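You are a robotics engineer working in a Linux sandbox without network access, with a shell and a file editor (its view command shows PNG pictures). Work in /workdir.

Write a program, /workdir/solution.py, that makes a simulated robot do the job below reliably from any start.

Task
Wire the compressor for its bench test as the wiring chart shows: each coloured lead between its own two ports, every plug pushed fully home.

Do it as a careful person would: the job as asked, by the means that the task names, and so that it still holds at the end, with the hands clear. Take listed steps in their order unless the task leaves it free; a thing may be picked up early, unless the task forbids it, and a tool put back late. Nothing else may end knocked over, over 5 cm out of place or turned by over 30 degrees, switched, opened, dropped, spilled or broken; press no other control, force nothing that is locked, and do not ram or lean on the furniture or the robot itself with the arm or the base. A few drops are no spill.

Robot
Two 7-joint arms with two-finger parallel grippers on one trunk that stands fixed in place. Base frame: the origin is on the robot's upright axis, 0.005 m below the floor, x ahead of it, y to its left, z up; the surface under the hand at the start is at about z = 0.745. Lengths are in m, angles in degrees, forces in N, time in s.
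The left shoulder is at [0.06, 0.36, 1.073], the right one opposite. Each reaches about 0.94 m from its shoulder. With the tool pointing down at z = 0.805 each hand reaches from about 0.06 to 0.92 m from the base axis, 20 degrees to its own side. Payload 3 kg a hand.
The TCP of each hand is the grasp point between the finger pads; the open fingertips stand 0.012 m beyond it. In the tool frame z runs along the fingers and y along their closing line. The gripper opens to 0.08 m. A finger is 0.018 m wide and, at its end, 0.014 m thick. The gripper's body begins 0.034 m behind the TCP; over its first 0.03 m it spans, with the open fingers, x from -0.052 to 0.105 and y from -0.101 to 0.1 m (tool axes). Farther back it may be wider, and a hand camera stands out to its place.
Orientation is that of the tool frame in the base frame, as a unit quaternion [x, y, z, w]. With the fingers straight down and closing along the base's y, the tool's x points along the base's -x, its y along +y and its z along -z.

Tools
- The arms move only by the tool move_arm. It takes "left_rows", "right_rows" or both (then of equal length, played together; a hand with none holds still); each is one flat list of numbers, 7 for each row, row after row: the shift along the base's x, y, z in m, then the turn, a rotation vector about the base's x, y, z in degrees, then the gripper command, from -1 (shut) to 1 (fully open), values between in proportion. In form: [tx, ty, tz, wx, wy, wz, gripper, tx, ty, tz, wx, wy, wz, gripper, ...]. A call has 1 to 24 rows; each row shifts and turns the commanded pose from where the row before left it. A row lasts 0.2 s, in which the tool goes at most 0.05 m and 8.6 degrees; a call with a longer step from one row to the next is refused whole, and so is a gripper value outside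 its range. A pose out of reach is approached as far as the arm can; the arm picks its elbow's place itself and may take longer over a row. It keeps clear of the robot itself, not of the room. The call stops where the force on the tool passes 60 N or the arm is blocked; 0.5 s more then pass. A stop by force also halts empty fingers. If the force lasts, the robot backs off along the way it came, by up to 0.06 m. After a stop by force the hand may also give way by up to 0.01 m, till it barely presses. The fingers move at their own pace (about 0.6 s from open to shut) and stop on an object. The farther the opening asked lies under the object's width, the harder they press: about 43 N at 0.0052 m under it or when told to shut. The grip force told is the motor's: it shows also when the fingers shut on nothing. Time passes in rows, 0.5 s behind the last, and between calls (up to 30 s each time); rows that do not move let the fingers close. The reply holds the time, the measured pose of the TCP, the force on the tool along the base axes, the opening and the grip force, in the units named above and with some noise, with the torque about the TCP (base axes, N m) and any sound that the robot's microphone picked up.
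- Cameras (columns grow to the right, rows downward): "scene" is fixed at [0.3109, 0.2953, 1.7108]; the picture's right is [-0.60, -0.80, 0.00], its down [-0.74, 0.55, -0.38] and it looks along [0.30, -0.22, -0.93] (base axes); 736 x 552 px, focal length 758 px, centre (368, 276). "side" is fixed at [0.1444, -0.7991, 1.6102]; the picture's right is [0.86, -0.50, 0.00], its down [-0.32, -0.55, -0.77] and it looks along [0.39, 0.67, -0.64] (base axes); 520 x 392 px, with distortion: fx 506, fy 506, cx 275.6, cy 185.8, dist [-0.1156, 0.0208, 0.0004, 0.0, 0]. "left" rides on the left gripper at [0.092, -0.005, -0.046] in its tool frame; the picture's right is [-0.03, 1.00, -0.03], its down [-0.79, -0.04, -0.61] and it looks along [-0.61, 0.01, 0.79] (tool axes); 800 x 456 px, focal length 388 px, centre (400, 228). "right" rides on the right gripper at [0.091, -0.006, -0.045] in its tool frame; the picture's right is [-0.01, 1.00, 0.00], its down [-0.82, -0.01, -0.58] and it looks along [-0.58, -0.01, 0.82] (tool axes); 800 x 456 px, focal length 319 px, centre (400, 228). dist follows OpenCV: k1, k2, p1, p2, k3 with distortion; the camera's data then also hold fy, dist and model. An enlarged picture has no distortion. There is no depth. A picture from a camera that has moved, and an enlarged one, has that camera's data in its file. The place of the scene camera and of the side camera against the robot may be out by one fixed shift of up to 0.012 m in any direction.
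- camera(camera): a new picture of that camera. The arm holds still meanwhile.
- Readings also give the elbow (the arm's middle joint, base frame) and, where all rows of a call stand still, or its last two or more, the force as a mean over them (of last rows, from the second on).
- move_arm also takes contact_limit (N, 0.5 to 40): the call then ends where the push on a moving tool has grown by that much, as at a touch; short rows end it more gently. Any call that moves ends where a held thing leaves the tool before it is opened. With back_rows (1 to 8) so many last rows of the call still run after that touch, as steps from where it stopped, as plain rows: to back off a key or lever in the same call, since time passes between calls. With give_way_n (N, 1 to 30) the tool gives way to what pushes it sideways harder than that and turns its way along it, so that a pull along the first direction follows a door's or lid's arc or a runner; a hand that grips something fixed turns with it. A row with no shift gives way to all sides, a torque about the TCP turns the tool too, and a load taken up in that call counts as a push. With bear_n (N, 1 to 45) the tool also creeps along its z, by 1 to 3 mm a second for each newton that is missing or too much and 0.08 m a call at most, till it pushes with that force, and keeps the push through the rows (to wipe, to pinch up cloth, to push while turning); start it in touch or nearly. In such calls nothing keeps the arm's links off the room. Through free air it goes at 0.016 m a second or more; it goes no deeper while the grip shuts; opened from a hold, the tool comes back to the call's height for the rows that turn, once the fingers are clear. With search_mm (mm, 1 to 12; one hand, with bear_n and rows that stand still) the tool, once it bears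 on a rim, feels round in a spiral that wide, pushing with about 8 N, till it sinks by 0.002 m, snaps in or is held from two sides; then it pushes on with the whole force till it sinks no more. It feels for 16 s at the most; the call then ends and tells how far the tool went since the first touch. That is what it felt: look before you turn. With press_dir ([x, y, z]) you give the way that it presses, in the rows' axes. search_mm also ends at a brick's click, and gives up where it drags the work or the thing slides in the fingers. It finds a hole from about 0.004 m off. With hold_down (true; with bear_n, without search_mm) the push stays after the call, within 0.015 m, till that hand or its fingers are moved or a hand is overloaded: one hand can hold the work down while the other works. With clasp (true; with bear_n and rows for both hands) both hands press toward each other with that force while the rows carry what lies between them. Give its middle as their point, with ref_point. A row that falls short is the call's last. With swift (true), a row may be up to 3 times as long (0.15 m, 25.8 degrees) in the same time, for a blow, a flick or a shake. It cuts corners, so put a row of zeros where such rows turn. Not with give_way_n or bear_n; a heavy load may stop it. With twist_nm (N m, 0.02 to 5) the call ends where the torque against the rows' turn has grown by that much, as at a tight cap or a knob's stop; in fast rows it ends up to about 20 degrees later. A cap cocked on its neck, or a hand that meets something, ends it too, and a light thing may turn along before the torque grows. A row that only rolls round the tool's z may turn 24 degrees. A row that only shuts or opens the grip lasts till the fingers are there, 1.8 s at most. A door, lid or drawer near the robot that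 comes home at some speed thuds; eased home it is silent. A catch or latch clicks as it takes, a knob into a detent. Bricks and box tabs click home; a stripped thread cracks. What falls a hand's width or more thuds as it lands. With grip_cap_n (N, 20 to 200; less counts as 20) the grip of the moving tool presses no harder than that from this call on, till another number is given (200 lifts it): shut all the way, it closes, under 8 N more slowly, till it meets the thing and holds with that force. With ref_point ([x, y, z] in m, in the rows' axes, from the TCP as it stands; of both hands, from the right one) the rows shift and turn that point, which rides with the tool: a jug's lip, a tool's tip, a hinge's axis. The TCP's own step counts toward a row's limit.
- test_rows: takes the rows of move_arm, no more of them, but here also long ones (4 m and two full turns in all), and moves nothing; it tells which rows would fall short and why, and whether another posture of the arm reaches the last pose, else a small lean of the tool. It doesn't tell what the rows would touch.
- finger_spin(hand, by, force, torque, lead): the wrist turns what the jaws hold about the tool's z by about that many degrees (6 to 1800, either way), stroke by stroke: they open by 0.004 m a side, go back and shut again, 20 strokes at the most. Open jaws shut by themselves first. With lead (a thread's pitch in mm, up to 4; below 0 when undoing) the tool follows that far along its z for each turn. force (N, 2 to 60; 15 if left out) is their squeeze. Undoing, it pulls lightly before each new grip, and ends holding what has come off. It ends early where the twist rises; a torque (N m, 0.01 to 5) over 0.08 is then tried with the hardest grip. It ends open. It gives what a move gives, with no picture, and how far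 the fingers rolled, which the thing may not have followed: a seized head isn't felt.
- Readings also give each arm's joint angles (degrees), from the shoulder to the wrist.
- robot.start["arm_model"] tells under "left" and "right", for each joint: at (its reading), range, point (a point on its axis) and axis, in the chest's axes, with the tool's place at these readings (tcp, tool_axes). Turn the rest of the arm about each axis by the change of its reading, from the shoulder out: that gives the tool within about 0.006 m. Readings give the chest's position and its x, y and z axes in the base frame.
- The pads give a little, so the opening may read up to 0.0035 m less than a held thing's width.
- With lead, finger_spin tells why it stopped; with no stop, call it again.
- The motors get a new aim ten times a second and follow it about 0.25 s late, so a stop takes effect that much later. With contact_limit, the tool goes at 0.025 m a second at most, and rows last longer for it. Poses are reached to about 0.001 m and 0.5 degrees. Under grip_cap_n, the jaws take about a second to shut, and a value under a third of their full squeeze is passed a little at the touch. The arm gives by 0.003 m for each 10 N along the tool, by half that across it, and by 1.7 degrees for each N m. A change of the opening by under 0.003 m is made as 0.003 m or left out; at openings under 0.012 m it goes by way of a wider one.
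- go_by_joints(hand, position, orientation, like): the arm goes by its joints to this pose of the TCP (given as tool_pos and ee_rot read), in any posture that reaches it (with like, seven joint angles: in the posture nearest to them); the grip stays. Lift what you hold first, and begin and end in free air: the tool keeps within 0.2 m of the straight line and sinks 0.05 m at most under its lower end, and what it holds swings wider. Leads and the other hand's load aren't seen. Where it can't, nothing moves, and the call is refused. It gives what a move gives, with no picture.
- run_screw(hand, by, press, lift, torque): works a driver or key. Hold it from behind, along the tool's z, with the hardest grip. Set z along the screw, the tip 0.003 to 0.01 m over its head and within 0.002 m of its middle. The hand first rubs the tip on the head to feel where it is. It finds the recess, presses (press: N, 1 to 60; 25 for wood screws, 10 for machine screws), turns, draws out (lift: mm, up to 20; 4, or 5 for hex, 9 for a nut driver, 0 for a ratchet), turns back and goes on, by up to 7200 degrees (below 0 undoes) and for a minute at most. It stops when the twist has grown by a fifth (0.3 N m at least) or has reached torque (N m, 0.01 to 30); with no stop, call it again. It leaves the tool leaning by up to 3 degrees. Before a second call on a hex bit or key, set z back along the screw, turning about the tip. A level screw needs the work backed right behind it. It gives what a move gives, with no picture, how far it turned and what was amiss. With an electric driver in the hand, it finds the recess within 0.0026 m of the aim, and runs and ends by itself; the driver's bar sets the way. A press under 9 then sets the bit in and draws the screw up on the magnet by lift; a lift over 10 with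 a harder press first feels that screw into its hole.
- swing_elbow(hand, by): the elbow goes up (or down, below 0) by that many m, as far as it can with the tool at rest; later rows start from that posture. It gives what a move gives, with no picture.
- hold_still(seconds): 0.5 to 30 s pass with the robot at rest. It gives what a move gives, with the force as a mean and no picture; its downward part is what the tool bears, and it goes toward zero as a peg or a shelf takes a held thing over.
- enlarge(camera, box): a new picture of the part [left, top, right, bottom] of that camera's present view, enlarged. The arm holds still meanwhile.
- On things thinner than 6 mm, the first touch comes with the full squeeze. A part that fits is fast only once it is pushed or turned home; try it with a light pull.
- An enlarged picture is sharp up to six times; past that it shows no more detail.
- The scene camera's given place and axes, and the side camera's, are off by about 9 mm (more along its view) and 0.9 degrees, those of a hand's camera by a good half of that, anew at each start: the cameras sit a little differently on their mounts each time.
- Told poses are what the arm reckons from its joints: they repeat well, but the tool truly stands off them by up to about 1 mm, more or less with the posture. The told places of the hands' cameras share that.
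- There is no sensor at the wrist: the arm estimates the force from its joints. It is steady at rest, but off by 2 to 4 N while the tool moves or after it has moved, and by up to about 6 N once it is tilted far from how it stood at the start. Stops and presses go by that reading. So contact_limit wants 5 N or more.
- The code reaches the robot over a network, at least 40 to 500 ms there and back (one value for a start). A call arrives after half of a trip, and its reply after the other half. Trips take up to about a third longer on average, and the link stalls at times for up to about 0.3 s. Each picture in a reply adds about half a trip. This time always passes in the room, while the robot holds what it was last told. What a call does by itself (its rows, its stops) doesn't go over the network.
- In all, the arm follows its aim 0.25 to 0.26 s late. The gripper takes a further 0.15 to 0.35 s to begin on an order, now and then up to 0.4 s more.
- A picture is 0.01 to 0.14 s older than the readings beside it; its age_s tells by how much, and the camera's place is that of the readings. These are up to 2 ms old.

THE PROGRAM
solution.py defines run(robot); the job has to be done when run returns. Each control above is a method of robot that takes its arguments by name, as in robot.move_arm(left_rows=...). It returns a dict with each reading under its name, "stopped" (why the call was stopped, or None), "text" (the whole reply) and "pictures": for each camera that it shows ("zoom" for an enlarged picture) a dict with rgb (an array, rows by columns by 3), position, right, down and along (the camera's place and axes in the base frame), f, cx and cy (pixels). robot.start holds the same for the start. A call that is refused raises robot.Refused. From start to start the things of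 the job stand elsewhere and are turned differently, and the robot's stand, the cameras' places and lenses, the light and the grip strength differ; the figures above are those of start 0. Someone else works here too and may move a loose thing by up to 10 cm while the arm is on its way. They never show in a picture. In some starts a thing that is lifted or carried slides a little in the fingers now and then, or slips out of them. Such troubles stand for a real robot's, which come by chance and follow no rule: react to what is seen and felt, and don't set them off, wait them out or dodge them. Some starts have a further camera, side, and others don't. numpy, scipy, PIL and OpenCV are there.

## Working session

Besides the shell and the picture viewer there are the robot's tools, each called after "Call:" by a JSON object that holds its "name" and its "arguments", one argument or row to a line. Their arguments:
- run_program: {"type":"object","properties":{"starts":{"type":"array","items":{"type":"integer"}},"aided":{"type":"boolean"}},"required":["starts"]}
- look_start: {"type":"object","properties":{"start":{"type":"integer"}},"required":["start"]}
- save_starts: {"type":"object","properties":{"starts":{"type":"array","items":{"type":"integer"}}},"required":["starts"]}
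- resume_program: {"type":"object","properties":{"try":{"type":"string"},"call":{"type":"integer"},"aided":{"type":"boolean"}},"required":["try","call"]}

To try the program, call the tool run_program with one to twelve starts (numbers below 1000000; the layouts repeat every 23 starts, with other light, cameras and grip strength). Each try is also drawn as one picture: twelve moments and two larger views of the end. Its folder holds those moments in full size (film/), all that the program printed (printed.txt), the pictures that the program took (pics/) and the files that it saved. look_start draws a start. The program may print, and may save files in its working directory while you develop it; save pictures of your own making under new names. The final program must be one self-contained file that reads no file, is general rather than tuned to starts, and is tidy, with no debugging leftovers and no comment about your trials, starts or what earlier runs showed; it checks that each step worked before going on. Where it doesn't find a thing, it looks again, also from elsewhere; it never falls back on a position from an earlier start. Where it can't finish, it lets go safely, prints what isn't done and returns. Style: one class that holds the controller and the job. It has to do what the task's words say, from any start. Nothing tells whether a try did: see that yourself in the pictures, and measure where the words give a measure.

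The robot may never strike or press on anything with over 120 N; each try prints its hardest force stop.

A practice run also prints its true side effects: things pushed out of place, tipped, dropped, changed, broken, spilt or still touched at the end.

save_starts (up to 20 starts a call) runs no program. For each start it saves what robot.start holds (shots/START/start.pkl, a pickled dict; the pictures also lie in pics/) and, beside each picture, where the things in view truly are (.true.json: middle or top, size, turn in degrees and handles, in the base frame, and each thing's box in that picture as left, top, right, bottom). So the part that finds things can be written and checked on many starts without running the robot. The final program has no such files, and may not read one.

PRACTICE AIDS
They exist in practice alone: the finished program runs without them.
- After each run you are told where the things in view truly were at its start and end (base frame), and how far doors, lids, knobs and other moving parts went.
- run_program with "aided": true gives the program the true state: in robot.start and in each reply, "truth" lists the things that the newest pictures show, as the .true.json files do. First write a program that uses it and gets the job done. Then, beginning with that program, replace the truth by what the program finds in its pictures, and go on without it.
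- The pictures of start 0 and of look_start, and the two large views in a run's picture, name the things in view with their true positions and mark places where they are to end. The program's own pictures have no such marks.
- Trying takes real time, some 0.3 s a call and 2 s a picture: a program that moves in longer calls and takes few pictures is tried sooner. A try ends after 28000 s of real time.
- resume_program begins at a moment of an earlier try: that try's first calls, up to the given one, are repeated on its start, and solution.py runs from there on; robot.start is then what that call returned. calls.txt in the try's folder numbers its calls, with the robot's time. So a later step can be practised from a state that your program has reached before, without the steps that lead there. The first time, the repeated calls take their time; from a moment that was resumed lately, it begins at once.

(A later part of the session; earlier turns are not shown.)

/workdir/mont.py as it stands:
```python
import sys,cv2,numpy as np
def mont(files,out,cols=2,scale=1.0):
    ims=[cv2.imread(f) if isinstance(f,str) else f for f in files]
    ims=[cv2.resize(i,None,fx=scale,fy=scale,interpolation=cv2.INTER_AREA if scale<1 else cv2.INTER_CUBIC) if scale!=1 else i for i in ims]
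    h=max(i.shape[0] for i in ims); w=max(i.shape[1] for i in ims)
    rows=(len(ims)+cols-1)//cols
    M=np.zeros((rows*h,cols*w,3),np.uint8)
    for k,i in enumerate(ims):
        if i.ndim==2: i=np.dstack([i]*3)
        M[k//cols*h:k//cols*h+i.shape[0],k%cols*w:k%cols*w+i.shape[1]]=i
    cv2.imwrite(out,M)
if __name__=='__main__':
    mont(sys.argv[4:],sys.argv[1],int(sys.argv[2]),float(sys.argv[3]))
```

```bash
cd /workdir && cat src/o_act.py
```

```text
    # Handling the leads

    def close_up(self, hand, place, height):
        """A map of what lies around a place at some height, from a hand that is close by."""
        view, drop = self.look(hand), (height - MAP_HEIGHT) * UP
        view = varied(view, position=view.position - drop, fingers=view.fingers - drop)
        top = table_map(view, place - 0.09, place + 0.09, self.ports)
        crop(top, *self.area)
        return top

    def go_down(self, grasp, pose, slack):
        """Lowers the open fingers gently to a pose; they may meet something up to slack above it."""
        above = raised(pose, pose[2] + 0.035)
        self.opening[grasp.hand] = grasp.opening
        self.move({grasp.hand: raised(above, self.pose(grasp.hand)[2])}, rest=3)
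        self.move({grasp.hand: above})
        self.check_pose(grasp.hand, above)
        self.move({grasp.hand: pose}, step=0.004, contact_limit=8)
        if self.pose(grasp.hand)[2] > pose[2] + slack:
            raise Hindered(f"something is in the way of the fingers at the {grasp.colour} lead")

    def pick(self, grasp, slack, goal):
        """Looks at a grasp from close by, corrects it and makes it, ready to go on to a goal."""
        hand, pose = grasp.hand, grasp_pose(grasp)
        self.summon(hand, raised(pose, HOVER), [pose, raised(pose, CARRY_HEIGHT), raised(goal, CARRY_HEIGHT), goal])
        if grasp.on_plug:
            found = plugs_near(self.close_up(hand, grasp.place, PLUG_RADIUS), grasp)
        else:
            found = cord_near(self.close_up(hand, grasp.place, MAP_HEIGHT), grasp)
        found = [(place, nearest_turn(heading, grasp.heading)) for place, heading in found
                 if norm(place - grasp.place) < 0.014 and abs(nearest_turn(heading - grasp.heading)) < 20]
        if not found:
            raise Hindered(f"the {grasp.colour} lead is no longer where it was")
        grasp.place, grasp.heading = found[0]
        self.go_down(grasp, grasp_pose(grasp), slack)
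        self.grip(hand, 0)
        self.check_hold(grasp)

    def holds(self, grasp):
        least, greatest = (0.009, 0.0155) if grasp.on_plug else (0.0008, 0.006)
        return self.opening[grasp.hand] == 0 and least < self.reading[grasp.hand + "_gripper_width"] < greatest

    def check_hold(self, grasp):
        if not self.holds(grasp):
            raise Hindered(f"the {grasp.colour} lead is not in the fingers")

    def carry(self, grasp, goal):
        """Moves what is held, never pulling hard on its cord."""
        caught = self.move({grasp.hand: goal}, contact_limit=12)
        self.check_hold(grasp)
        if caught:
            raise Hindered(f"the {grasp.colour} lead is caught")

    def let_go(self, hand, opening):
        """Opens the fingers as far as there is room, lifts them clear and opens them fully."""
        self.grip(hand, opening)
        pose = self.pose(hand)
        pose[0], pose[2] = min(pose[0], -0.035), max(pose[2], HOVER)
        if self.move({hand: pose}, contact_limit=10):
            raise Hindered("the fingers are caught")
        self.grip(hand, FULL_OPENING)

    def shift(self, grasp, end, pose):
        """Takes a lead and puts it down at another pose."""
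        self.shifts[end.colour] += 1
        self.pick(grasp, 0.0045 if grasp.on_plug else 0.002, pose)
        self.carry(grasp, raised(grasp_pose(grasp), CARRY_HEIGHT))
        self.carry(grasp, raised(pose, 0.05))
        self.move({grasp.hand: raised(pose, pose[2] + 0.001)}, step=0.004, contact_limit=8)
        if not grasp.behind:
            self.rests[end.port].append(pose[:2])
        self.let_go(grasp.hand, 0.038)

    def rake(self, grasp):
        """Goes down with shut fingers right before the boxes and pushes the cord that lies there outward."""
        pose = grasp_pose(grasp)
        goal = np.array([-0.15, *pose[1:]])
        self.shifts[grasp.colour] += 1
        self.summon(grasp.hand, raised(pose, TRAVEL_HEIGHT), [pose, goal])
        self.go_down(grasp, pose, 0.005)
        self.move({grasp.hand: goal}, contact_limit=15)
        self.nudge(grasp.hand, (0.004, 0, 0.004))
        self.move({grasp.hand: raised(self.pose(grasp.hand), TRAVEL_HEIGHT)}, step=0.02)

    def plug_in(self, grasp, end):
        """Takes a plug, brings it to its port and pushes it home."""
        hand, home = grasp.hand, self.port_pose(end.port, grasp)
        self.pick(grasp, 0.002, home)
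        home[2] = self.ports[end.port, 2] + self.pose(hand)[2] - self.reading[hand + "_gripper_width"] / 2
        home[1:3] += self.drifts[hand]
        far, nearer, near = (home - [PIN_LENGTH + gap, 0, 0, 0, 0, 0] for gap in (0.013, 0.008, 0.003))
        for goal in (raised(grasp_pose(grasp), CARRY_HEIGHT), raised(far, CARRY_HEIGHT), far):
            self.carry(grasp, goal)
        self.check_pose(hand, far)
        self.snapped = False
        self.doubtful.add(end.port)
        self.latched.discard(end.port)
        for goal in (nearer, near):
            self.move({hand: goal}, step=0.003, rest=1)
        unloaded = self.force(hand)
        self.robot.note('near', ((self.pose(hand) - near)[:3] * 1000).round(1), unloaded)
        self.move({hand: np.array([home[0], *self.pose(hand)[1:]])}, step=0.002, contact_limit=8)
        touch = self.pose(hand)
        self.robot.note('touch', ((touch - home)[:3] * 1000).round(1), self.force(hand))
        if touch[0] < home[0] - ON_THE_FACE:
            self.move({hand: touch}, rest=3, bear_n=12, search_mm=6, press_dir=self.frame()[:, 0].tolist())
            self.robot.note('searched', ((self.pose(hand) - home)[:3] * 1000).round(1), self.force(hand))
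            if self.pose(hand)[0] < min(touch[0] + 0.002, home[0] - ON_THE_FACE):
                raise Hindered(f"the {grasp.colour} plug did not find its port")
        self.push(hand, unloaded)
        self.robot.note('pushed', end.port, hand, grasp.turn, self.snapped, ((self.pose(hand) - home)[:3] * 1000).round(1), self.force(hand))
        if self.snapped:
            self.latched.add(end.port)
            self.drifts[hand] = self.drifts[hand] + 0.4 * np.clip((self.pose(hand) - home)[1:3], -0.0015, 0.0015)
        elif self.pose(hand)[0] < home[0] - 0.007:
            raise Hindered(f"the {grasp.colour} plug did not go in")
        self.let_go(hand, PORT_OPENING)

    def push(self, hand, unloaded):
        """Pushes a plug on in small steps, giving way to the sides, till it snaps in; then eases off."""
        for _ in range(26):
            force = self.force(hand)
            shift = 0.002 if norm(force) < 30 else 0.001, *0.0001 * (force - unloaded)[1:]
            if self.snapped or norm(force) > 51 or self.nudge(hand, shift):
                break
        self.nudge(hand, (0.0003, 0.0001, 0.0001) * (self.force(hand) - unloaded))

    def seat_gap(self, port):
        """How far the plug in a port stands out, seen from close by; None if no view shows a plug there."""
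        seat = self.ports[port, :2] - (GRIP_BACK, 0)
        hand = "left" if port < len(self.ports) / 2 else "right"
        gaps = []
        for x, y in ((-0.12, 0), (-0.15, 0.05), (-0.10, -0.05)):
            self.summon(hand, np.array([x, seat[1] + y, TRAVEL_HEIGHT, 0, 24, 0]))
            top = self.close_up(hand, seat, self.ports[port, 2])
            # Against the box's shadow the sheen on a dark barrel looks like metal.
            shaded = np.all(np.abs(top.places - self.ports[port, :2]) < (0.018, 0.007), axis=2)
            top.labels[shaded & (top.labels == LABEL["metal"])] = LABEL[self.colours[port]]
            for plug in find_plugs(top, self.colours[port]):
                self.robot.note('seat', port, ((seat - plug.place) * 1000).round(1), plug.heading, round(plug.score, 2))
                if np.all(np.abs(seat - plug.place) < (0.014, 0.005)) and abs(nearest_turn(plug.heading)) < 20:
                    gaps.append(seat[0] - plug.place[0])
            if min(gaps, default=np.inf) <= HOME_GAP:
                break
        return min(gaps, default=None)

    def press_home(self, port, gap):
        """Shuts the fingers behind the barrel of a plug that stands out and pushes it in."""
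        self.grasp = grasp = self.port_grasps(port, place=self.ports[port, :2], opening=PORT_OPENING)[0]
        pose = self.port_pose(port, grasp) - [gap + 0.025, 0, 0, 0, 0, 0]
        self.summon(grasp.hand, raised(pose, TRAVEL_HEIGHT), [pose])
        self.go_down(grasp, pose, 0.003)
        self.grip(grasp.hand, 0.004)
        self.snapped = False
        self.push(grasp.hand, self.force(grasp.hand))
        self.tugged.discard(port)
        if self.snapped:
            self.latched.add(port)
        self.let_go(grasp.hand, PORT_OPENING)

    def is_home(self, port):
        return port in self.latched - self.tugged and self.gaps.get(port, np.inf) <= HOME_GAP

    def check_seat(self, port):
        """Looks whether a port has its plug, and presses that home if it stands out or has not snapped in."""
        gap = self.seat_gap(port)
        self.doubtful.discard(port)
        self.gaps.pop(port, None)
        for presses_left in (2, 1, 0):
            if gap is not None:
                self.gaps[port] = gap
                if presses_left and not self.is_home(port):
                    self.press_home(port, gap)
                    gap = self.seat_gap(port)

    def recover(self, grasp):
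        """After a step has failed: puts back what the hand still holds and lifts the hand clear."""
        self.failures.append(grasp)
        hand, start = grasp.hand, grasp_pose(grasp)
        pose = self.pose(hand)
        if self.holds(grasp) and norm(pose[:3] - start[:3]) > 0.01:
            if self.doubtful:
                pose[0] = -GRIP_BACK - PIN_LENGTH - 0.013
                self.move({hand: pose}, contact_limit=40)
                pose[2] = CARRY_HEIGHT
            for goal in (pose, raised(start, pose[2]), start):
                if self.move({hand: goal}, contact_limit=10):
                    self.move({hand: raised(self.pose(hand), start[2])}, step=0.004, contact_limit=8)
                    break
        self.let_go(hand, max(grasp.opening, PORT_OPENING))

    # The job

    def advance(self):
        """Does the next step; returns False if none is left."""
        if self.grasp:
            self.recover(self.grasp)
            return True
        if self.doubtful:
            self.check_seat(min(self.doubtful))
            return True
        for place in SURVEY_PLACES if len(self.gaps) < len(self.ports) else ():
            step = self.next_step(self.survey(place))
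            if step:
                action, self.grasp, *details = step
                self.inspected = False
                action(self.grasp, *details)
                return True
        if not self.inspected:
            self.doubtful, self.inspected = set(self.gaps), True
        return bool(self.doubtful)

    def wire(self):
        """Gets to know the bench, then works step by step till every plug has been seen home."""
        self.find_ports()
        self.colours = self.read_chart()
        self.calibrate()
        self.feel_table()
        for _ in range(MOST_STEPS):
            try:
                if not self.advance():
                    return
                self.grasp = None
            except (Hindered, self.robot.Refused) as trouble:
                print(f"A step failed and will be tried anew: {trouble}")
                self.robot.note('TROUBLE', trouble)

    def withdraw(self):
        """Lets go of what is still held and takes both hands clear."""
        if self.grasp:
            self.recover(self.grasp)
        for hand in HANDS if self.ports is not None else ():
            self.travel(hand, self.mirrored(hand, PARKING))

    def do_job(self):
        """Wires the compressor, withdraws and tells what is not done."""
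        for part in (self.wire, self.withdraw):
            try:
                part()
            except (Hindered, self.robot.Refused) as trouble:
                print(f"Stopped: {trouble}")
        missing = [str(port + 1) for port in range(sum(BOXES)) if not self.is_home(port)]
        if missing:
            print(f"Not done: no plug is home in ports {', '.join(missing)}, counted from the left.")
        else:
            print("All leads are wired as the chart shows.")


def run(robot):
    Wiring(robot).do_job()
```

```bash
cd /workdir && cat src/d_map.py src/e_hand.py
```

```text
def disc(diameter):
    return cv2.getStructuringElement(cv2.MORPH_ELLIPSE, (diameter, diameter))


def thick(mask, diameter):
    """The parts of a mask that a disc of so many cells fits into."""
    return cv2.morphologyEx(mask.astype(np.uint8), cv2.MORPH_OPEN, disc(diameter)) > 0


def grown(mask, diameter):
    return cv2.dilate(mask.astype(np.uint8), disc(diameter)) > 0


def without_specks(mask, least):
    """The pieces of a mask that have at least so many cells."""
    _, pieces, sizes, _ = cv2.connectedComponentsWithStats(thick(mask, 2).astype(np.uint8))
    return (pieces > 0) & (sizes[pieces, cv2.CC_STAT_AREA] >= least)


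def cast(view, points):
    """Where raised points appear on a view's map."""
    sight = points - view.position
    return view.position[:2] + sight[..., :2] * (view.position[2] - MAP_HEIGHT) / np.maximum(-sight[..., 2:], 0.005)


def lookup(top, layer, places, order=0):
    """The values of a layer of a map at places on the table."""
    return ndimage.map_coordinates(layer, np.moveaxis((places - top.places[0, 0]) / CELL, -1, 0), order=order,
                                   mode="nearest")


def table_map(view, low, high, ports):
    """The table between two corners as seen from above: each cell's place, tint against the bare table and label."""
    places = np.moveaxis(np.mgrid[low[0]:high[0]:CELL, low[1]:high[1]:CELL], 0, -1)
    x, y = places[..., 0], places[..., 1]
    pixels = project(view, np.dstack([places, np.full_like(x, MAP_HEIGHT)]))
    blur = max(0.6, 0.4 * CELL * view.f / view.position[2])
    tints = tint(np.log(sample(cv2.GaussianBlur(view.rgb, (0, 0), blur), pixels) + 6))
    beyond_ports = np.maximum(y, ports[-1, 1] - y)
    hidden = (np.isnan(tints[..., 0]) | (x > -0.001) & (beyond_ports < 0.04)).astype(np.uint8)
    for finger in view.fingers:
        cells = (cast(view, finger) - low) / CELL
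        cv2.fillConvexPoly(hidden, cv2.convexHull(cells[:, ::-1].astype(np.int32)), 1)
    seen = hidden == 0
    tints[~seen] = 0
    middle = seen & (beyond_ports < 0.15)
    ground = np.median(tints[middle], axis=0) if middle.any() else 0
    for tolerance in (0.13, 0.08):
        bare = (~grown(~seen | (norm((tints - ground)[..., :2]) > tolerance), 3)).astype(np.float32)[..., None]
        sums = cv2.GaussianBlur(np.dstack([tints * bare, bare]), (0, 0), 12)
        ground = (sums[..., :3] + 1e-3 * ground) / (sums[..., 3:] + 1e-3)
    tints = (tints - ground) * seen[..., None]
    known = np.array(list(TINTS.values()), np.float32)
    labels = np.argmax(tints @ known.T - norm(known) ** 2 / 2, axis=2).astype(np.uint8)
    # The blurred rim of a vivid cord passes through the tint of a dull one.
    for colour, rim in (("red", "brown"), ("blue", "black"), ("blue", "metal"), ("green", "black")):
        vivid, dull = labels == LABEL[colour], labels == LABEL[rim]
        labels[dull & ~grown(dull & ~grown(vivid, 7), 7)] = LABEL["shadow"]
        labels[dull & grown(vivid, 3)] = LABEL[colour]
    # A narrow gap within one colour is glare.
    for colour in INKS:
        labels[~thick(labels != LABEL[colour], 7) & (labels >= len(INKS))] = LABEL[colour]
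    labels[~seen] = LABEL["unseen"]
    return Record(places=places, tints=tints, labels=labels, view=view)


def merge_maps(tops):
    """One map from several of the same area, each cell from the camera most nearly above it."""
    best = np.argmin([norm(top.places - top.view.position[:2]) + 9 * grown(top.labels == LABEL["unseen"], 5)
                      + 9 * (top.labels == LABEL["unseen"]) + 0.002 * i for i, top in enumerate(tops)], axis=0)
    return Record(places=tops[0].places, labels=np.choose(best, [top.labels for top in tops]),
                  tints=np.choose(best[..., None], [top.tints for top in tops]))


def free_area(top, ports):
    """The low and high corner of the free table in front of the ports: up to its edge and to what stands beside it."""
    x, y = top.places[:, 0, 0], top.places[0, :, 1]
    strange = norm(top.tints) > 0.13
    bulky = thick(strange, 35) | grown(thick(top.labels == LABEL["copper"], 5), 25)
    edges = strange & ~grown(thick(top.labels < len(INKS), 3), 9)
    sides = bulky[x > -0.36].any(axis=0) | (edges.sum(axis=0) > 100)
    right = max(y[sides & (y < ports[-1, 1] - 0.06)], default=y[0])
    left = min(y[sides & (y > 0.06)], default=y[-1])
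    front = max(x[(strange[:, (y > right) & (y < left)].mean(axis=1) > 0.6) & (x < -0.36)], default=x[0])
    return np.array([front, right]), np.array([x[-1], left])


def crop(top, low, high):
    """Forgets what a map shows outside two corners."""
    top.labels[np.any((top.places < low + 0.004) | (top.places > high - 0.004), axis=2)] = LABEL["unseen"]


def find_plugs(top, colour):
    """The plugs of a colour on a map, the clearest first: the place to grip each, its pin's heading and a score."""
    own, metal = ((top.labels == LABEL[name]).astype(np.float32) for name in (colour, "metal"))
    own = np.maximum(own, GLARE_WEIGHT * cv2.morphologyEx(own, cv2.MORPH_CLOSE, disc(11)))
    bulk, own, metal = (cv2.GaussianBlur(layer, (0, 0), blur) for layer, blur in ((own, 4), (own, 1), (metal, 1)))
    along, across = (grid.ravel() for grid in np.mgrid[-45:14:2, -9:9.1:1.5])
    radius = np.interp(along, [-45, -39, -30, -28, 0, 0.1], [2, 2.5, 5, 6.6, 6.6, -1])
    shape = np.clip(radius - np.abs(across), -0.6, 1)
    pin = (along > 0) & (np.abs(across) < 2)
    along, across = along * 0.001 + GRIP_BACK, across * 0.001
    plugs = []
    for place in top.places[(bulk > 0.55) & (bulk == cv2.dilate(bulk, np.ones((15, 15))))]:
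        heading = 0
        for shifts, turns in ((np.arange(-10, 11, 2.5), np.arange(0, 360, 10)), (np.arange(-3, 4), np.arange(-9, 10, 3)),
                              (np.arange(-3, 4) / 3, np.arange(-3, 4))):
            tries = np.array(list(itertools.product(place[0] + shifts * 0.001, place[1] + shifts * 0.001, heading + turns)))
            points = spread(tries[:, None, :2], tries[:, 2:], along, across)
            scores = lookup(top, own, points, 1) @ shape + lookup(top, metal, points[:, pin], 1).sum(axis=1)
            place, heading = tries[scores.argmax(), :2], tries[scores.argmax(), 2]
        plugs.append(Record(place=place, heading=heading, score=scores.max() / shape[shape > 0].sum()))
    plugs.sort(key=lambda plug: -plug.score)
    return [plug for i, plug in enumerate(plugs)
            if plug.score > 0.5 and all(norm(plug.place - other.place) > 0.012 for other in plugs[:i])]


def trace_cord(top, colour, start, end):
    """The cord's way between two places, in steps of 2 mm; other cords may hide parts of it."""
    own = cv2.GaussianBlur((top.labels == LABEL[colour]).astype(np.float32), (0, 0), 1.2)
    cover = (top.labels < len(INKS)) | (top.labels == LABEL["unseen"])
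    toll = (1 / (0.01 + own ** 2 + 0.07 * cover))[::2, ::2]
    places = top.places[::2, ::2].reshape(-1, 2)
    nodes = np.arange(toll.size).reshape(toll.shape)
    a = np.tile(nodes[:-1, 1:-1].ravel(), 4)
    b = np.concatenate([nodes[:-1, 2:], nodes[1:, :-2], nodes[1:, 1:-1], nodes[1:, 2:]], axis=None)
    graph = sparse.csr_matrix(((toll.flat[a] + toll.flat[b]) * norm(places[a] - places[b]), (a, b)), (toll.size,) * 2)
    first, last = (np.argmin(norm(places - place)) for place in (start, end))
    following = dijkstra(graph, directed=False, indices=last, return_predecessors=True)[1]
    way = [first]
    while way[-1] != last:
        way.append(following[way[-1]])
    way = ndimage.gaussian_filter1d(places[way], 2.5, axis=0, mode="nearest")
    run = np.append(0, np.cumsum(norm(np.diff(way, axis=0))))
    return np.column_stack([np.interp(np.arange(0, run[-1] + 0.002, 0.002), run, part) for part in way.T])


def cord_end(top, colour, start):
    """The visible place of a cord that lies farthest from start; None if the cord doesn't show."""
    places = top.places[without_specks(top.labels == LABEL[colour], 60)]
    return places[norm(places - start).argmax()] if len(places) else None


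def plugs_near(top, grasp):
    """The place and heading of each plug on a close-up; a slanting view makes a barrel seem to end farther ahead."""
    found = []
    for plug in find_plugs(top, grasp.colour):
        slant = abs((plug.place - top.view.position[:2]) @ level(plug.heading)[:2]) / top.view.position[2]
        found.append((spread(plug.place, plug.heading, 0.00125 - 0.004 * slant, 0), plug.heading))
    return found


def cord_near(top, grasp):
    """The place and heading of the cord right at a grasp, in a list that is empty if the cord doesn't show there."""
    cells = top.places[(top.labels == LABEL[grasp.colour]) & (norm(top.places - grasp.place) < 0.014)]
    if len(cells) < 25:
        return []
    direction = np.linalg.eigh(np.cov(cells.T))[1][:, 1]
    return [(cells.mean(axis=0), heading_of(sign * direction)) for sign in (1, -1)]


def room_around(top, colours):
    """Each cell's distance from the nearest lead of these colours."""
    leads = without_specks(np.isin(top.labels, [LABEL[colour] for colour in colours]), 20)
    return np.minimum(cv2.distanceTransform((~leads).astype(np.uint8), cv2.DIST_L2, 5), 1000) * CELL


def clutter(top, grasp):
    """The square millimetres of other cords beside, over and ahead of a grasp, and of other plugs under its fingers."""
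    reach = grasp.opening / 2 + 0.016
    along, across = np.mgrid[-0.025:0.04:CELL, -reach - 0.01:reach + 0.01:CELL]
    labels = lookup(top, top.labels, spread(grasp.place, grasp.heading, along, across))
    foreign = thick((labels < len(INKS)) & ((labels != LABEL[grasp.colour]) | (np.abs(across) > 0.009)), 2)
    fingers = (np.abs(along) < 0.013) & (np.abs(across) < reach)
    middle = np.abs(across) < 0.005
    return (np.sum(foreign & fingers & ~middle), np.sum(foreign & fingers & middle),
            np.sum(foreign & (along > 0.013) & middle), np.sum(thick(foreign, 10) & fingers))


def finger_outlines(opening, margin=0.0):
    """The corners of each finger in the tool's frame."""
    profile = [(-margin, 0.0125 + margin), (0.014 + margin, 0.0125 + margin), (0.026 + margin, -0.022),
               (0.027 + margin, -0.034), (-margin, -0.034)]
    return np.array([[(x * (0.01 + margin), side * (opening / 2 + y), z) for x in (-1, 1) for y, z in profile]
                     for side in (-1, 1)])


def hand_outline(opening):
    """Points on the fingers, under the gripper's body and under the camera, in the tool's frame."""
    body = np.mgrid[-0.025:0.026:0.01, -0.102:0.103:0.006, -0.034:0:1]
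    bracket = np.mgrid[-0.055:0.121:0.007, -0.025:0.026:0.01, -0.034:0:1]
    return np.vstack([*finger_outlines(opening), body.reshape(3, -1).T, bracket.reshape(3, -1).T])


def placed(points, pose):
    """Points of the tool's frame when the tool has this pose."""
    return pose[:3] + points @ tool_axes(pose[3:]).T


def arm_state(model, joints):
    """The tool's place and axes, their Jacobian and the elbow's place for joint angles, counted from the chest."""
    turn, shift, points, axes = np.eye(3), np.zeros(3), [], []
    for point, axis, angle in zip(model["point"], model["axis"], joints - model["at"]):
        points.append(turn @ point + shift)
        axes.append(turn @ axis)
        step = cv2.Rodrigues(axes[-1] * np.radians(angle))[0]
        turn, shift = step @ turn, step @ (shift - points[-1]) + points[-1]
    tool = turn @ model["tcp"] + shift
    return Record(joints=joints, tool=tool, axes=turn @ np.transpose(model["tool_axes"]), elbow=points[3],
                  jacobian=np.hstack([np.cross(axes, tool - points), axes]).T)


def arm_toward(model, arm, tool, axes, steps):
    """The arm's state once it has taken the tool to a place and axes, moving its joints as little as it can."""
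    for left in (*range(steps, 0, -1), 1):
        miss = np.append(tool - arm.tool, Rotation.from_matrix(axes @ arm.axes.T).as_rotvec())
        arm = arm_state(model, arm.joints + np.degrees(np.linalg.pinv(arm.jacobian) @ miss / left))
    return arm


def grasp_pose(grasp):
    """The pose in which the fingers shut: their tips as low as the grasp wants, but clear of the table."""
    axes = tool_axes((grasp.heading + grasp.turn, grasp.lean, grasp.roll))
    depths = -finger_outlines(grasp.opening) @ axes[2]
    height = max(depths.max() + 0.0005, grasp.tip_height - 0.0125 * axes[2, 2])
    sideways = (height - PLUG_RADIUS) * np.tan(np.radians(grasp.roll))
    place = spread(grasp.place, grasp.heading + grasp.turn, 0, -sideways)
    return np.array([*place, height, grasp.heading + grasp.turn, grasp.lean, grasp.roll])


def new_grasp(**values):
    """A way to take hold at a place: the hand is turned against the lead's heading by turn, leans and rolls."""
    return varied(Record(colour=None, heading=0, turn=0, lean=0, roll=0, on_plug=True, opening=0.026, tip_height=0),
                  **values)
```

```bash
cd /workdir && cat src/n_plan.py; cat devwrap.py devrun.py; cat t24.py
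```

```text
    # Deciding what to do next

    def seated_ends(self, colour):
        return sum(self.colours[port] == colour for port in self.gaps)

    def find_lead(self, top, colour):
        """A lead's loose ends, each with its port and the way of the cord from it; empty if the lead doesn't show."""
        ends = [Record(colour=colour, port=port, side=side, seated=port in self.gaps, heading=None,
                       place=self.ports[port, :2] - (GRIP_BACK, 0))
                for side, port in zip((1, -1), np.flatnonzero(np.equal(self.colours, colour)))]
        seated, loose = ([end for end in ends if end.seated == state] for state in (True, False))
        plugs = [plug for plug in find_plugs(top, colour)
                 if all(norm(plug.place - end.place) > 0.025 for end in seated)][:len(loose)]
        while len(plugs) < len(loose):
            hidden = cord_end(top, colour, (plugs + seated + ends)[0].place)
            if hidden is None:
                return []
            plugs.append(Record(place=hidden, heading=None))
        for end, plug in zip(loose, sorted(plugs, key=lambda plug: -plug.place[1])):
            end.place = plug.place
            end.heading = None if plug.heading is None else nearest_turn(plug.heading, 90 * end.side)
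        way = trace_cord(top, colour, ends[0].place, ends[1].place)
        from_wired = room_around(top, [other for other in INKS if other != colour and self.seated_ends(other)])
        # Away from their ports the wired cords lie flat and need less room.
        from_wired += 0.025 * (top.places[..., 0] < -0.12)
        for end, other in zip(ends, ends[::-1]):
            end.other, end.way, end.length, end.from_wired = other, way[::end.side], 0.002 * len(way), from_wired
        return loose

    def ground(self):
        """The low and the high corner of the area in which a hand can work with any heading."""
        low, high = self.area
        return low + (0.04, 0.135), np.array([-0.125, high[1] - 0.135])

    def open_ground(self, places):
        low, high = self.ground()
        return np.all((places > low) & (places < high), axis=-1)

    def fits(self, grasp):
        """Whether the arm reaches a grasp, and the hand stays clear of the bench and the plugs in the ports."""
        pose = grasp_pose(grasp)
        if not self.reaches(grasp.hand, pose):
            return False
        x, y, z = placed(hand_outline(grasp.opening), pose).T
        beyond_ports = np.maximum(y, self.ports[-1, 1] - y)
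        above_ports = z - self.ports[:, 2].max()
        beside_plugs = np.abs(y[:, None] - self.ports[list(self.gaps), 1]).min(axis=1, initial=1)
        return not np.any((y < self.area[0][1] + 0.005) | (y > self.area[1][1] - 0.012)
                          | (x > 0.085) & (beyond_ports < 0.09)
                          | (x > -0.003) & (beyond_ports < 0.035) & (above_ports < 0.025)
                          | (x > -0.05) & (beside_plugs < 0.012) & (above_ports < 0.012))

    def port_pose(self, port, grasp):
        """The pose in which a plug that was picked up from the table by this grasp is home in a port."""
        above = grasp_pose(grasp)[2] - PLUG_RADIUS
        return np.array([*self.ports[port] + (-GRIP_BACK, 0, above), grasp.turn, grasp.lean, 0])

    def port_grasps(self, port, **values):
        """The grasps with which a plug can be brought into a port, the easiest first."""
        options = [(new_grasp(hand=hand, turn=turn, lean=lean, colour=self.colours[port], **values), cost)
                   for hand in HANDS for turn, lean, cost in PLUG_STYLES]
        options.sort(key=lambda option: option[1] + self.stretch(option[0].hand, self.port_pose(port, option[0])))
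        return [grasp for grasp, _ in options if self.reaches(grasp.hand, self.port_pose(port, grasp))]

    def bad_luck(self, grasp):
        """How often a grasp about there has failed."""
        return sum(failed.colour == grasp.colour and norm(failed.place - grasp.place) < 0.015
                   for failed in self.failures)

    def plugging_grasp(self, top, end):
        """A grasp from which a loose plug can go straight into its port; None if it doesn't lie fit for one."""
        if end.heading is not None and lookup(top, end.from_wired, end.place[None])[0] > 0.025:
            for grasp in self.port_grasps(end.port, place=end.place, heading=end.heading):
                if self.fits(grasp) and sum(clutter(top, grasp)) < 12 and self.bad_luck(grasp) < 2:
                    return grasp
        return None

    def shifting_grasp(self, top, end):
        """The cost of the best grasp, on a plug or on the cord, by which to draw an end out, and that grasp."""
        options = []
        for plug, behind in ((end, 0), (end.other, end.length)):
            if plug.heading is not None:
                options += [new_grasp(place=plug.place, heading=plug.heading, behind=behind, lean=lean, roll=roll,
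                                      opening=0.024, tip_height=0.004)
                            for lean, roll in ((0, 0), (12, 0), (-8, 0), (0, 5), (0, -5), (0, 9), (0, -9))]
        for i in range(18 if end.heading is not None else 8, len(end.way) - (70 if end.other.seated else 18), 4):
            options.append(new_grasp(place=end.way[i], heading=heading_of(end.way[i - 4] - end.way[i + 4]),
                                     behind=0.002 * i, on_plug=False, opening=0.014))
        best = np.inf, None
        for option in options:
            option.colour = end.colour
            beside, over, _, plugs = clutter(top, option)
            by_wired = max(0, 0.05 - lookup(top, end.from_wired, option.place[None])[0])
            cost = option.behind + 0.3 * self.bad_luck(option) + plugs / 30 + over / 60
            if option.on_plug:
                cost += 0.002 * abs(option.roll) + beside * (1 + abs(option.roll) / 6) / 800 + min(1, 1200 * by_wired ** 2)
            else:
                cost += 0.3 + beside / 60 + 25 * by_wired
            if option.on_plug and beside + over < 12:
                option.tip_height = 0.002
            for hand, turn in itertools.product(HANDS, (0, 180, -180)):
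                grasp = varied(option, hand=hand, turn=turn)
                total = cost + 0.01 * abs(turn) / 180 + 0.06 * (HANDS[hand] != end.side)
                if total < best[0] and self.fits(grasp):
                    best = total, grasp
        return best

    def raking_grasp(self, top, end):
        """The cost of the best place to go down between the boxes and a cord that lies close by them, and that place."""
        room = room_around(top, INKS)
        best = np.inf, None
        for i, hand in itertools.product(range(20, len(end.way) - 20, 5), HANDS):
            x, y = end.way[i]
            grasp = new_grasp(hand=hand, colour=end.colour, place=np.array([-0.02, y]), lean=30, opening=0)
            landing = lookup(top, room, spread(grasp.place, 0, 0, np.array([-0.012, 0, 0.012]))).min()
            track = lookup(top, end.from_wired, spread(grasp.place, 180, np.linspace(0, 0.16, 17), 0)).min()
            cost = (0.6 + abs(0.002 * i - 0.09) + 30 * max(0, 0.012 - landing) + 0.3 * self.bad_luck(grasp)
                    + 0.1 * self.stretch(hand, grasp_pose(grasp)))
            if -0.11 < x < -0.012 and track > 0.04 and not end.other.seated and cost < best[0] and self.fits(grasp):
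                best = cost, grasp
        return best

    def lane_place(self, end):
        """Where an end is to wait: the leads lie straight, side by side, the first one farthest from the boxes."""
        low, high = self.ground()
        outermost = max(low[0] + 0.015, self.shoulder("left")[0] + 0.32)
        half = end.length / 2 + 0.008
        middle = np.clip(self.ports[[end.port, end.other.port], 1].mean(), low[1] + half, high[1] - half)
        x = outermost + LANE_PITCH * self.lanes.get(end.colour, len(self.lanes))
        if end.other.seated:
            return np.array([x, self.ports[end.port, 1]])
        astray = end.other.place - (x, middle - end.side * half)
        return np.array([x, middle + end.side * half + (astray[1] - 0.016 * end.side) * (norm(astray) < 0.07)])

    def laid(self, end):
        """Whether an end still lies where it was last put down, near its place in its lane."""
        return (any(norm(end.place - place) < 0.05 for place in self.rests[end.port][-1:])
                and norm(end.place - self.lane_place(end)) < 0.1)

    def resting_pose(self, top, end, grasp):
        """Where to put a shifting grasp down, so that the end comes to lie in the open, near its place in its lane."""
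        pose = grasp_pose(varied(grasp, roll=0))
        spots = top.places[::6, ::6].reshape(-1, 2)
        spots = spots[self.open_ground(spots)]
        distance = norm(spots - self.shoulder(grasp.hand)[:2])
        beyond_middle = HANDS[grasp.hand] * (self.ports[-1, 1] / 2 - spots[:, 1])
        spots = spots[(distance > 0.315) & (distance < 0.72) & (beyond_middle < 0.13)]
        room = room_around(top, set(INKS) - {end.colour})
        pull = norm(end.place - spots) + 1e-6
        plugs = spots + (end.place - spots) * np.minimum(grasp.behind / pull, 1)[:, None]
        in_lane = self.lane_place(end) - (0, end.side * grasp.behind * (not end.other.seated))
        cost = (norm((spots - in_lane) * (1, 1.5)) + 3 * norm(plugs - np.clip(plugs, *self.ground()))
                + (2 if grasp.behind else 7) * np.maximum(0.04 - lookup(top, room, plugs), 0)
                + 3 * np.maximum(0.035 - lookup(top, room, spots), 0)
                + sum(3 * np.maximum(0.05 - norm(plugs - place), 0) for place in self.rests[end.port][:-1]))
        if grasp.behind or self.laid(end):
            cost += 5 * np.maximum(grasp.behind + 0.04 - pull, 0)
        if end.other.seated:
            cost += 50 * np.maximum(norm(spots - end.other.place + (0.04, 0)) - (end.length - grasp.behind - 0.08), 0)
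        pose[:2] = spots[cost.argmin()]
        if grasp.behind:
            heading = nearest_turn(heading_of(end.place - pose[:2]) + (180 if grasp.on_plug else 0), grasp.heading)
        else:
            heading = (120 if end.other.seated else 90) * end.side
        pose[3] = np.clip(heading + grasp.turn, *self.headings(grasp.hand, pose, 12))
        return pose

    def shifting_step(self, top, ends, patience):
        """The step that draws the easiest of these ends out; None if that costs more than patience."""
        def with_drag(option):
            cost, _, end, _ = option
            return cost + max(0, norm(self.lane_place(end) - end.other.place) - end.length + 0.03)

        options = [(*choose(top, end), end, action) for end in ends
                   for choose, action in ((self.shifting_grasp, self.shift), (self.raking_grasp, self.rake))]
        options = [option for option in options if option[0] <= patience]
        if not options:
            return None
        _, grasp, end, action = min(options, key=with_drag)
        if action == self.rake:
            return action, grasp
        self.lanes.setdefault(end.colour, len(self.lanes))
        return action, grasp, end, self.resting_pose(top, end, grasp)

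    def tidying_step(self, top, leads):
        """The next step in laying the leads out beyond the reach of the loops that wired leads make."""
        def order(ends):
            covers = lookup(top, top.labels, ends[0].way)
            covered = np.sum((covers < len(INKS)) & (covers != LABEL[ends[0].colour])) > 1
            return ends[0].colour not in self.lanes, ends[0].way[:, 0].mean() + 0.06 * covered

        for patience, ends in itertools.product((0.5, 1.2), sorted(leads, key=order)):
            if self.shifts[ends[0].colour] < 6 and self.lanes.get(ends[0].colour, len(self.lanes)) < len(INKS) - 1:
                step = self.shifting_step(top, [end for end in ends if not self.laid(end)], patience)
                if step:
                    return step
        return None

    def wiring_step(self, top, leads):
        """The next step in wiring the leads, one after the other, beginning with the one laid out last."""
        leads = sorted(leads, key=lambda ends: (self.shifts[ends[0].colour] // 10, len(ends),
                                                -self.lanes.get(ends[0].colour, len(INKS))))
        for patience, ends in itertools.product((1.2, 4), leads):
            ends = sorted(ends, key=lambda end: norm(end.other.place - self.ports[end.port, :2]))
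            grasps = [self.plugging_grasp(top, end) for end in ends]
            ready = [(self.plug_in, grasp, end) for end, grasp in zip(ends, grasps) if grasp]
            if not ready or self.shifts[ends[0].colour] < 6:
                step = self.shifting_step(top, [end for end, grasp in zip(ends, grasps) if not grasp], patience)
                if step:
                    return step
            if ready:
                return ready[0]
        return None

    def next_step(self, top):
        """What to do next, as an action and its arguments; None if there is nothing to be done."""
        leads = [self.find_lead(top, colour) for colour in INKS if self.seated_ends(colour) < 2]
        leads = [ends for ends in leads if ends]
        return (None if self.gaps else self.tidying_step(top, leads)) or self.wiring_step(top, leads)


import pickle, time
np.set_printoptions(precision=4, suppress=True, linewidth=200)
class Logged:
    def __init__(s, robot):
        s.r = robot; s.start = robot.start; s.Refused = robot.Refused; s.n = 0; s.f = open('calls.log', 'w')
    def note(s, *a):
        print('##', *a, file=s.f); s.f.flush()
    def __getattr__(s, name):
        fn = getattr(s.r, name)
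        def call(**k):
            try: r = fn(**k)
            except s.Refused as e:
                s.note('REFUSED', name, str(e)[:200]); raise
            s.n += 1
            opts = {a: b for a, b in k.items() if not a.endswith('_rows') and a not in ('position', 'orientation', 'like', 'press_dir', 'hand')}
            txt = ''
            for h in ('left', 'right'):
                if (h + '_rows' in k or k.get('hand') == h) and h + '_tool_pos' in r:
                    txt += ' %s n%d p%s F%s w%.4f q%s el%.2f' % (h[0], len(k.get(h + '_rows', [])) // 7, r[h + '_tool_pos'], r[h + '_ft_force'], r[h + '_gripper_width'], [int(q) for q in r[h + '_joint angles']], r[h + '_elbow'][1])
            extra = {a: b for a, b in r.items() if not a.startswith(('left_', 'right_', 'chest')) and 'joints allow' not in a and b and a not in ('text', 'truth', 'pictures', 'clock')}
            if name == 'test_rows': extra = r['text'][:200]
            print(s.n, r.get('clock'), name, opts or '', txt, extra or '', file=s.f); s.f.flush()
            return r
        return call
PAL = np.array([(130,70,30),(0,0,0),(40,80,255),(255,0,0),(255,230,0),(0,170,0),(255,255,255),(255,140,80),(185,185,170),(165,165,150),(110,110,130)],'u1')
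MAXSTEPS = 55
class Dev(Wiring):
    count = 0
    def find_lead(s, top, colour):
        ends = Wiring.find_lead(s, top, colour); s._ends += ends; return ends
    def next_step(s, top):
        import gzip
        s._ends = []; s.count += 1
        state = {k: v for k, v in vars(s).items() if k not in ('robot', 'reading')}
        pickle.dump((state, top.labels, top.places[0, 0], s.robot.n), gzip.open('state%02d.pkl' % s.count, 'wb'))
        t = time.process_time(); step = Wiring.next_step(s, top) if s.count <= MAXSTEPS else None
        im = np.ascontiguousarray(PAL[top.labels][::-1, ::-1]); hi = top.places[-1, -1]
        px = lambda p: tuple(((hi - p[:2])[::-1] * 1000).round().astype(int).tolist())
        for port in s.gaps: cv2.circle(im, px(s.ports[port] + (.015, 0, 0)), 5, (0, 255, 0) if s.gaps[port] < HOME_GAP else (255, 0, 0), -1)
        for e in s._ends:
            if e.heading is None: cv2.circle(im, px(e.place), 12, (255, 0, 255), 1)
            else: cv2.line(im, px(spread(e.place, e.heading, .02, 0)), px(spread(e.place, e.heading, .036, 0)), (255, 0, 255), 2)
        txt = '%d none' % s.count
        if step:
            act, g, *rest = step
            aim = rest[1] if len(rest) == 2 else s.ports[rest[0].port] if rest else np.array([-.15, g.place[1]])
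            txt = '%d %s %s %s %s' % (s.count, act.__name__, g.colour, g.hand, 'plug' if g.on_plug else 'cord')
            r = g.opening / 2 + .014
            cv2.polylines(im, [np.array([px(q) for q in spread(g.place, g.heading, np.array([-.01, .01, .01, -.01]), np.array([r, r, -r, -r]))])], True, (0, 255, 255), 2)
            cv2.arrowedLine(im, px(g.place), px(aim), (0, 255, 255), 2, tipLength=.05)
            s.robot.note('STEP', txt, 'at', g.place.round(3), 'hd %.0f turn %d lean %d roll %d behind %.2f' % (g.heading, g.turn, g.lean, g.roll, getattr(g, 'behind', 0)), '->', rest[0].port if rest else '', np.round(aim[:2], 3), 'cpu %.1f' % (time.process_time() - t))
        cv2.putText(im, txt, (200, 30), 0, 1.1, (255, 255, 255), 2)
        cv2.imwrite('map%02d.png' % s.count, im[..., ::-1])
        return step
    def pick(s, g, *a):
        p, h = g.place.copy(), g.heading
        try: return Wiring.pick(s, g, *a)
        finally: s.robot.note('refit', ((g.place - p) * 1000).round(1), round(g.heading - h, 1), 'miss', ((s.pose(g.hand) - grasp_pose(g))[:3] * 1000).round(1), 'w', s.reading[g.hand + '_gripper_width'])
def run(robot):
    w = Dev(Logged(robot))
    try: w.do_job()
    finally:
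        w.robot.note('END home', sum(map(w.is_home, range(12))), 'steps', w.count, 'fails', len(w.failures), 'origin', w.origin, round(w.yaw, 1), 'port z', None if w.ports is None else w.ports[:, 2].mean().round(4))
from dev import *
from sol import *
import sys,re
ims=[]
for run in sys.argv[1:]:
    w,_=state(run,1); last=''
    for f,note in pics_of(run):
        if 'no longer' in note:
            m=re.search(r'STEP \d+ \w+ (\w+) .* at \[\s*(\S+)\s+([^\s\]]+)\s*\] hd (\S+)',last); c=m[1]; p=np.array([float(m[2]),float(m[3])])
            v=load(f); v.hand='left' if f.endswith('left.png') else 'right'
            v.rgb=v.rgb.astype('f'); v.position=(v.position-w.origin)@w.frame(); v.axes=w.frame().T@v.axes; v=remount(v,w.mounts[v.hand]); v.fingers=np.zeros((0,10,3))
            w.look=lambda h:v; top=w.close_up(v.hand,p,PLUG_RADIUS); print(run,c,p,m[4],find_plugs(top,c))
            ims+=[cv2.resize(v.rgb,(632,360)),cv2.resize(draw(top,find_plugs(top,c)),(360,360),interpolation=0)]
        if 'STEP' in note: last=note
grid([np.hstack(ims[i:i+2]) for i in range(0,len(ims),2)][:4],'v/a.png',2,.8)
```

```bash
cd /workdir && grep '##' runs/013_start58/calls.log | tail -n +60 | cut -c1-220 | head -40; ls runs/013_start58 | head -80 | tr '\n' ' '
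```

```text
## pushed 1 left 0 True [-0.6 -0.2 -0.5] [-1.578  -1.6278 -5.6   ]
## seat 1 [0.8 0. ] 1.0 0.85
## STEP 19 plug_in blue right plug at [-0.231 -0.403] hd -90 turn 0 lean 20 roll 0 behind 0.00 -> 5 [ 0.   -0.29] cpu 0.9
## refit [ 2.  -0.4] 0.0 miss [-0.9 -0.2 -0.3] w 0.0122
## near [-0.2 -0.6  0.3] [ 0.1389 -1.3079  0.    ]
## touch [-12.7  -0.7  -0.1] [-0.2311 -2.7922 -1.6   ]
## searched [-4.6 -1.6  1. ] [-0.679 -1.67  -1.4  ]
## pushed 5 right 0 True [ 1.1 -1.7  0.6] [ 2.385   3.8925 -4.4   ]
## seat 5 [2. 1.] 0.0 0.86
## STEP 20 plug_in red left plug at [-0.272 -0.109] hd 90 turn 0 lean 20 roll 0 behind 0.00 -> 6 [ 0.   -0.33] cpu 0.7
## refit [ 2.  -0.5] 0.0 miss [0.4 0.  0.5] w 0.0124
## near [-0.3 -0.1  0.2] [-0.8413 -0.8615 -0.2   ]
## touch [-8.9 -0.   0.5] [ 2.5222 -1.7201 -2.5   ]
## pushed 6 left 0 True [1.1 0.4 0.6] [-0.882  -3.8629 -1.7   ]
## seat 6 [1.8 0.3] 1.0 0.86
## STEP 21 shift red right cord at [-0.305 -0.538] hd -106 turn 0 lean 0 roll 0 behind 0.04 -> 10 [-0.3   -0.494] cpu 0.8
## refit [0. 0.] 0.0 miss [ 0.5  0.6 62.5] w 0.0796
## TROUBLE the red lead is no longer where it was
## STEP 22 shift red right cord at [-0.3   -0.523] hd -106 turn 0 lean 0 roll 0 behind 0.06 -> 10 [-0.276 -0.482] cpu 0.9
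## refit [0. 0.] 0.0 miss [ 0.3  0.  62.2] w 0.0801
## TROUBLE the red lead is no longer where it was
## STEP 23 shift red right cord at [-0.295 -0.508] hd -109 turn 0 lean 0 roll 0 behind 0.08 -> 10 [-0.288 -0.464] cpu 0.8
## refit [0. 0.] 0.0 miss [ 0.2 -0.  62. ] w 0.0797
## TROUBLE the red lead is no longer where it was
## STEP 24 shift red right cord at [-0.289 -0.493] hd -115 turn 0 lean 0 roll 0 behind 0.09 -> 10 [-0.264 -0.452] cpu 0.8
## refit [0. 0.] 0.0 miss [ 0.3 -0.4 62.4] w 0.0797
## TROUBLE the red lead is no longer where it was
## STEP 25 shift red right cord at [-0.281 -0.479] hd -124 turn 0 lean 0 roll 0 behind 0.11 -> 10 [-0.252 -0.44 ] cpu 0.8
## refit [0. 0.] 0.0 miss [-0.4 -0.7 61.6] w 0.0801
## TROUBLE the red lead is no longer where it was
## STEP 26 shift red right cord at [-0.272 -0.466] hd -127 turn 0 lean 0 roll 0 behind 0.12 -> 10 [-0.234 -0.428] cpu 0.8
## refit [0. 0.] 0.0 miss [ 0.6  0.5 62.5] w 0.0797
## TROUBLE the red lead is no longer where it was
## STEP 27 shift red right cord at [-0.261 -0.453] hd -136 turn 0 lean 0 roll 0 behind 0.14 -> 10 [-0.222 -0.416] cpu 0.8
## refit [0. 0.] 0.0 miss [-0.1 -0.2 61.3] w 0.0801
## TROUBLE the red lead is no longer where it was
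## STEP 28 shift red right cord at [-0.25  -0.443] hd -138 turn 0 lean 0 roll 0 behind 0.16 -> 10 [-0.222 -0.398] cpu 0.8
## refit [0. 0.] 0.0 miss [ 0.2  0.4 62.1] w 0.0797
## TROUBLE the red lead is no longer where it was
## STEP 29 plug_in green left plug at [-0.36  0.06] hd 109 turn 0 lean 20 roll 0 behind 0.00 -> 2 [-0.   -0.08] cpu 0.7
calls.log calls.txt film film.png map01.png map02.png map03.png map04.png map05.png map06.png map07.png map08.png map09.png map10.png map11.png map12.png map13.png map14.png map15.png map16.png map17.png map18.png map19.png map20.png map21.png map22.png map23.png map24.png map25.png map26.png map27.png map28.png map29.png map30.png map31.png map32.png map33.png map34.png map35.png map36.png map37.png map38.png map39.png map40.png map41.png map42.png map43.png map44.png map45.png map46.png map47.png map48.png map49.png map50.png map51.png map52.png map53.png map54.png map55.png map56.png map57.png map58.png map59.png map60.png map61.png pics printed.txt solution.py state01.pkl state02.pkl state03.pkl state04.pkl state05.pkl state06.pkl state07.pkl state08.pkl state09.pkl state10.pkl state11.pkl state12.pkl 
```

```bash
cd /workdir && grep '## STEP' runs/013_start58/calls.log | grep red | cut -c1-150 | head -8;  grep '## STEP' runs/013_start58/calls.log | tail -n 8 | cut -c1-150; python3 mont.py v/b.png 3 .7 runs/013_start58/map{01,08,20,21,28,50}.png; python3 t24.py 013_start58 | cut -c1-200 | head -5
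```

```text
## STEP 5 shift red right plug at [-0.182 -0.593] hd -91 turn -180 lean 0 roll 0 behind 0.00 -> 10 [-0.306 -0.536] cpu 1.4
## STEP 6 shift red left plug at [-0.169 -0.142] hd 89 turn 0 lean 0 roll 0 behind 0.00 -> 6 [-0.27 -0.11] cpu 1.5
## STEP 20 plug_in red left plug at [-0.272 -0.109] hd 90 turn 0 lean 20 roll 0 behind 0.00 -> 6 [ 0.   -0.33] cpu 0.7
## STEP 21 shift red right cord at [-0.305 -0.538] hd -106 turn 0 lean 0 roll 0 behind 0.04 -> 10 [-0.3   -0.494] cpu 0.8
## STEP 22 shift red right cord at [-0.3   -0.523] hd -106 turn 0 lean 0 roll 0 behind 0.06 -> 10 [-0.276 -0.482] cpu 0.9
## STEP 23 shift red right cord at [-0.295 -0.508] hd -109 turn 0 lean 0 roll 0 behind 0.08 -> 10 [-0.288 -0.464] cpu 0.8
## STEP 24 shift red right cord at [-0.289 -0.493] hd -115 turn 0 lean 0 roll 0 behind 0.09 -> 10 [-0.264 -0.452] cpu 0.8
## STEP 25 shift red right cord at [-0.281 -0.479] hd -124 turn 0 lean 0 roll 0 behind 0.11 -> 10 [-0.252 -0.44 ] cpu 0.8
## STEP 48 shift red right cord at [-0.211 -0.392] hd -131 turn 0 lean 0 roll 0 behind 0.22 -> 10 [-0.132 -0.344] cpu 0.4
## STEP 49 shift red right cord at [-0.304 -0.539] hd -105 turn 0 lean 0 roll 0 behind 0.04 -> 10 [-0.312 -0.494] cpu 0.4
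## STEP 50 shift red right cord at [-0.3   -0.524] hd -106 turn 0 lean 0 roll 0 behind 0.06 -> 10 [-0.276 -0.482] cpu 0.4
## STEP 51 shift red right cord at [-0.289 -0.494] hd -118 turn 0 lean 0 roll 0 behind 0.09 -> 10 [-0.264 -0.452] cpu 0.4
## STEP 52 shift red right cord at [-0.295 -0.508] hd -111 turn 0 lean 0 roll 0 behind 0.08 -> 10 [-0.288 -0.464] cpu 0.3
## STEP 53 shift red right cord at [-0.152 -0.354] hd -156 turn 0 lean 0 roll 0 behind 0.29 -> 10 [-0.126 -0.326] cpu 0.4
## STEP 54 shift red right cord at [-0.211 -0.392] hd -131 turn 0 lean 0 roll 0 behind 0.22 -> 10 [-0.132 -0.344] cpu 0.4
## STEP 55 shift red right cord at [-0.281 -0.48 ] hd -125 turn 0 lean 0 roll 0 behind 0.11 -> 10 [-0.216 -0.452] cpu 0.4
013_start58 red [-0.305 -0.538] -106 [namespace(place=array([-0.3127, -0.5805]), heading=np.float64(258.0), score=np.float64(0.8952972370075992)), namespace(place=array([-0.2545, -0.435 ]), heading=np
013_start58 red [-0.3   -0.523] -106 [namespace(place=array([-0.3123, -0.5775]), heading=np.float64(258.0), score=np.float64(0.8289359148352814))]
013_start58 red [-0.295 -0.508] -109 [namespace(place=array([-0.311 , -0.5742]), heading=np.float64(82.0), score=np.float64(0.5110468562050984))]
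013_start58 red [-0.289 -0.493] -115 []
013_start58 red [-0.281 -0.479] -124 []
```

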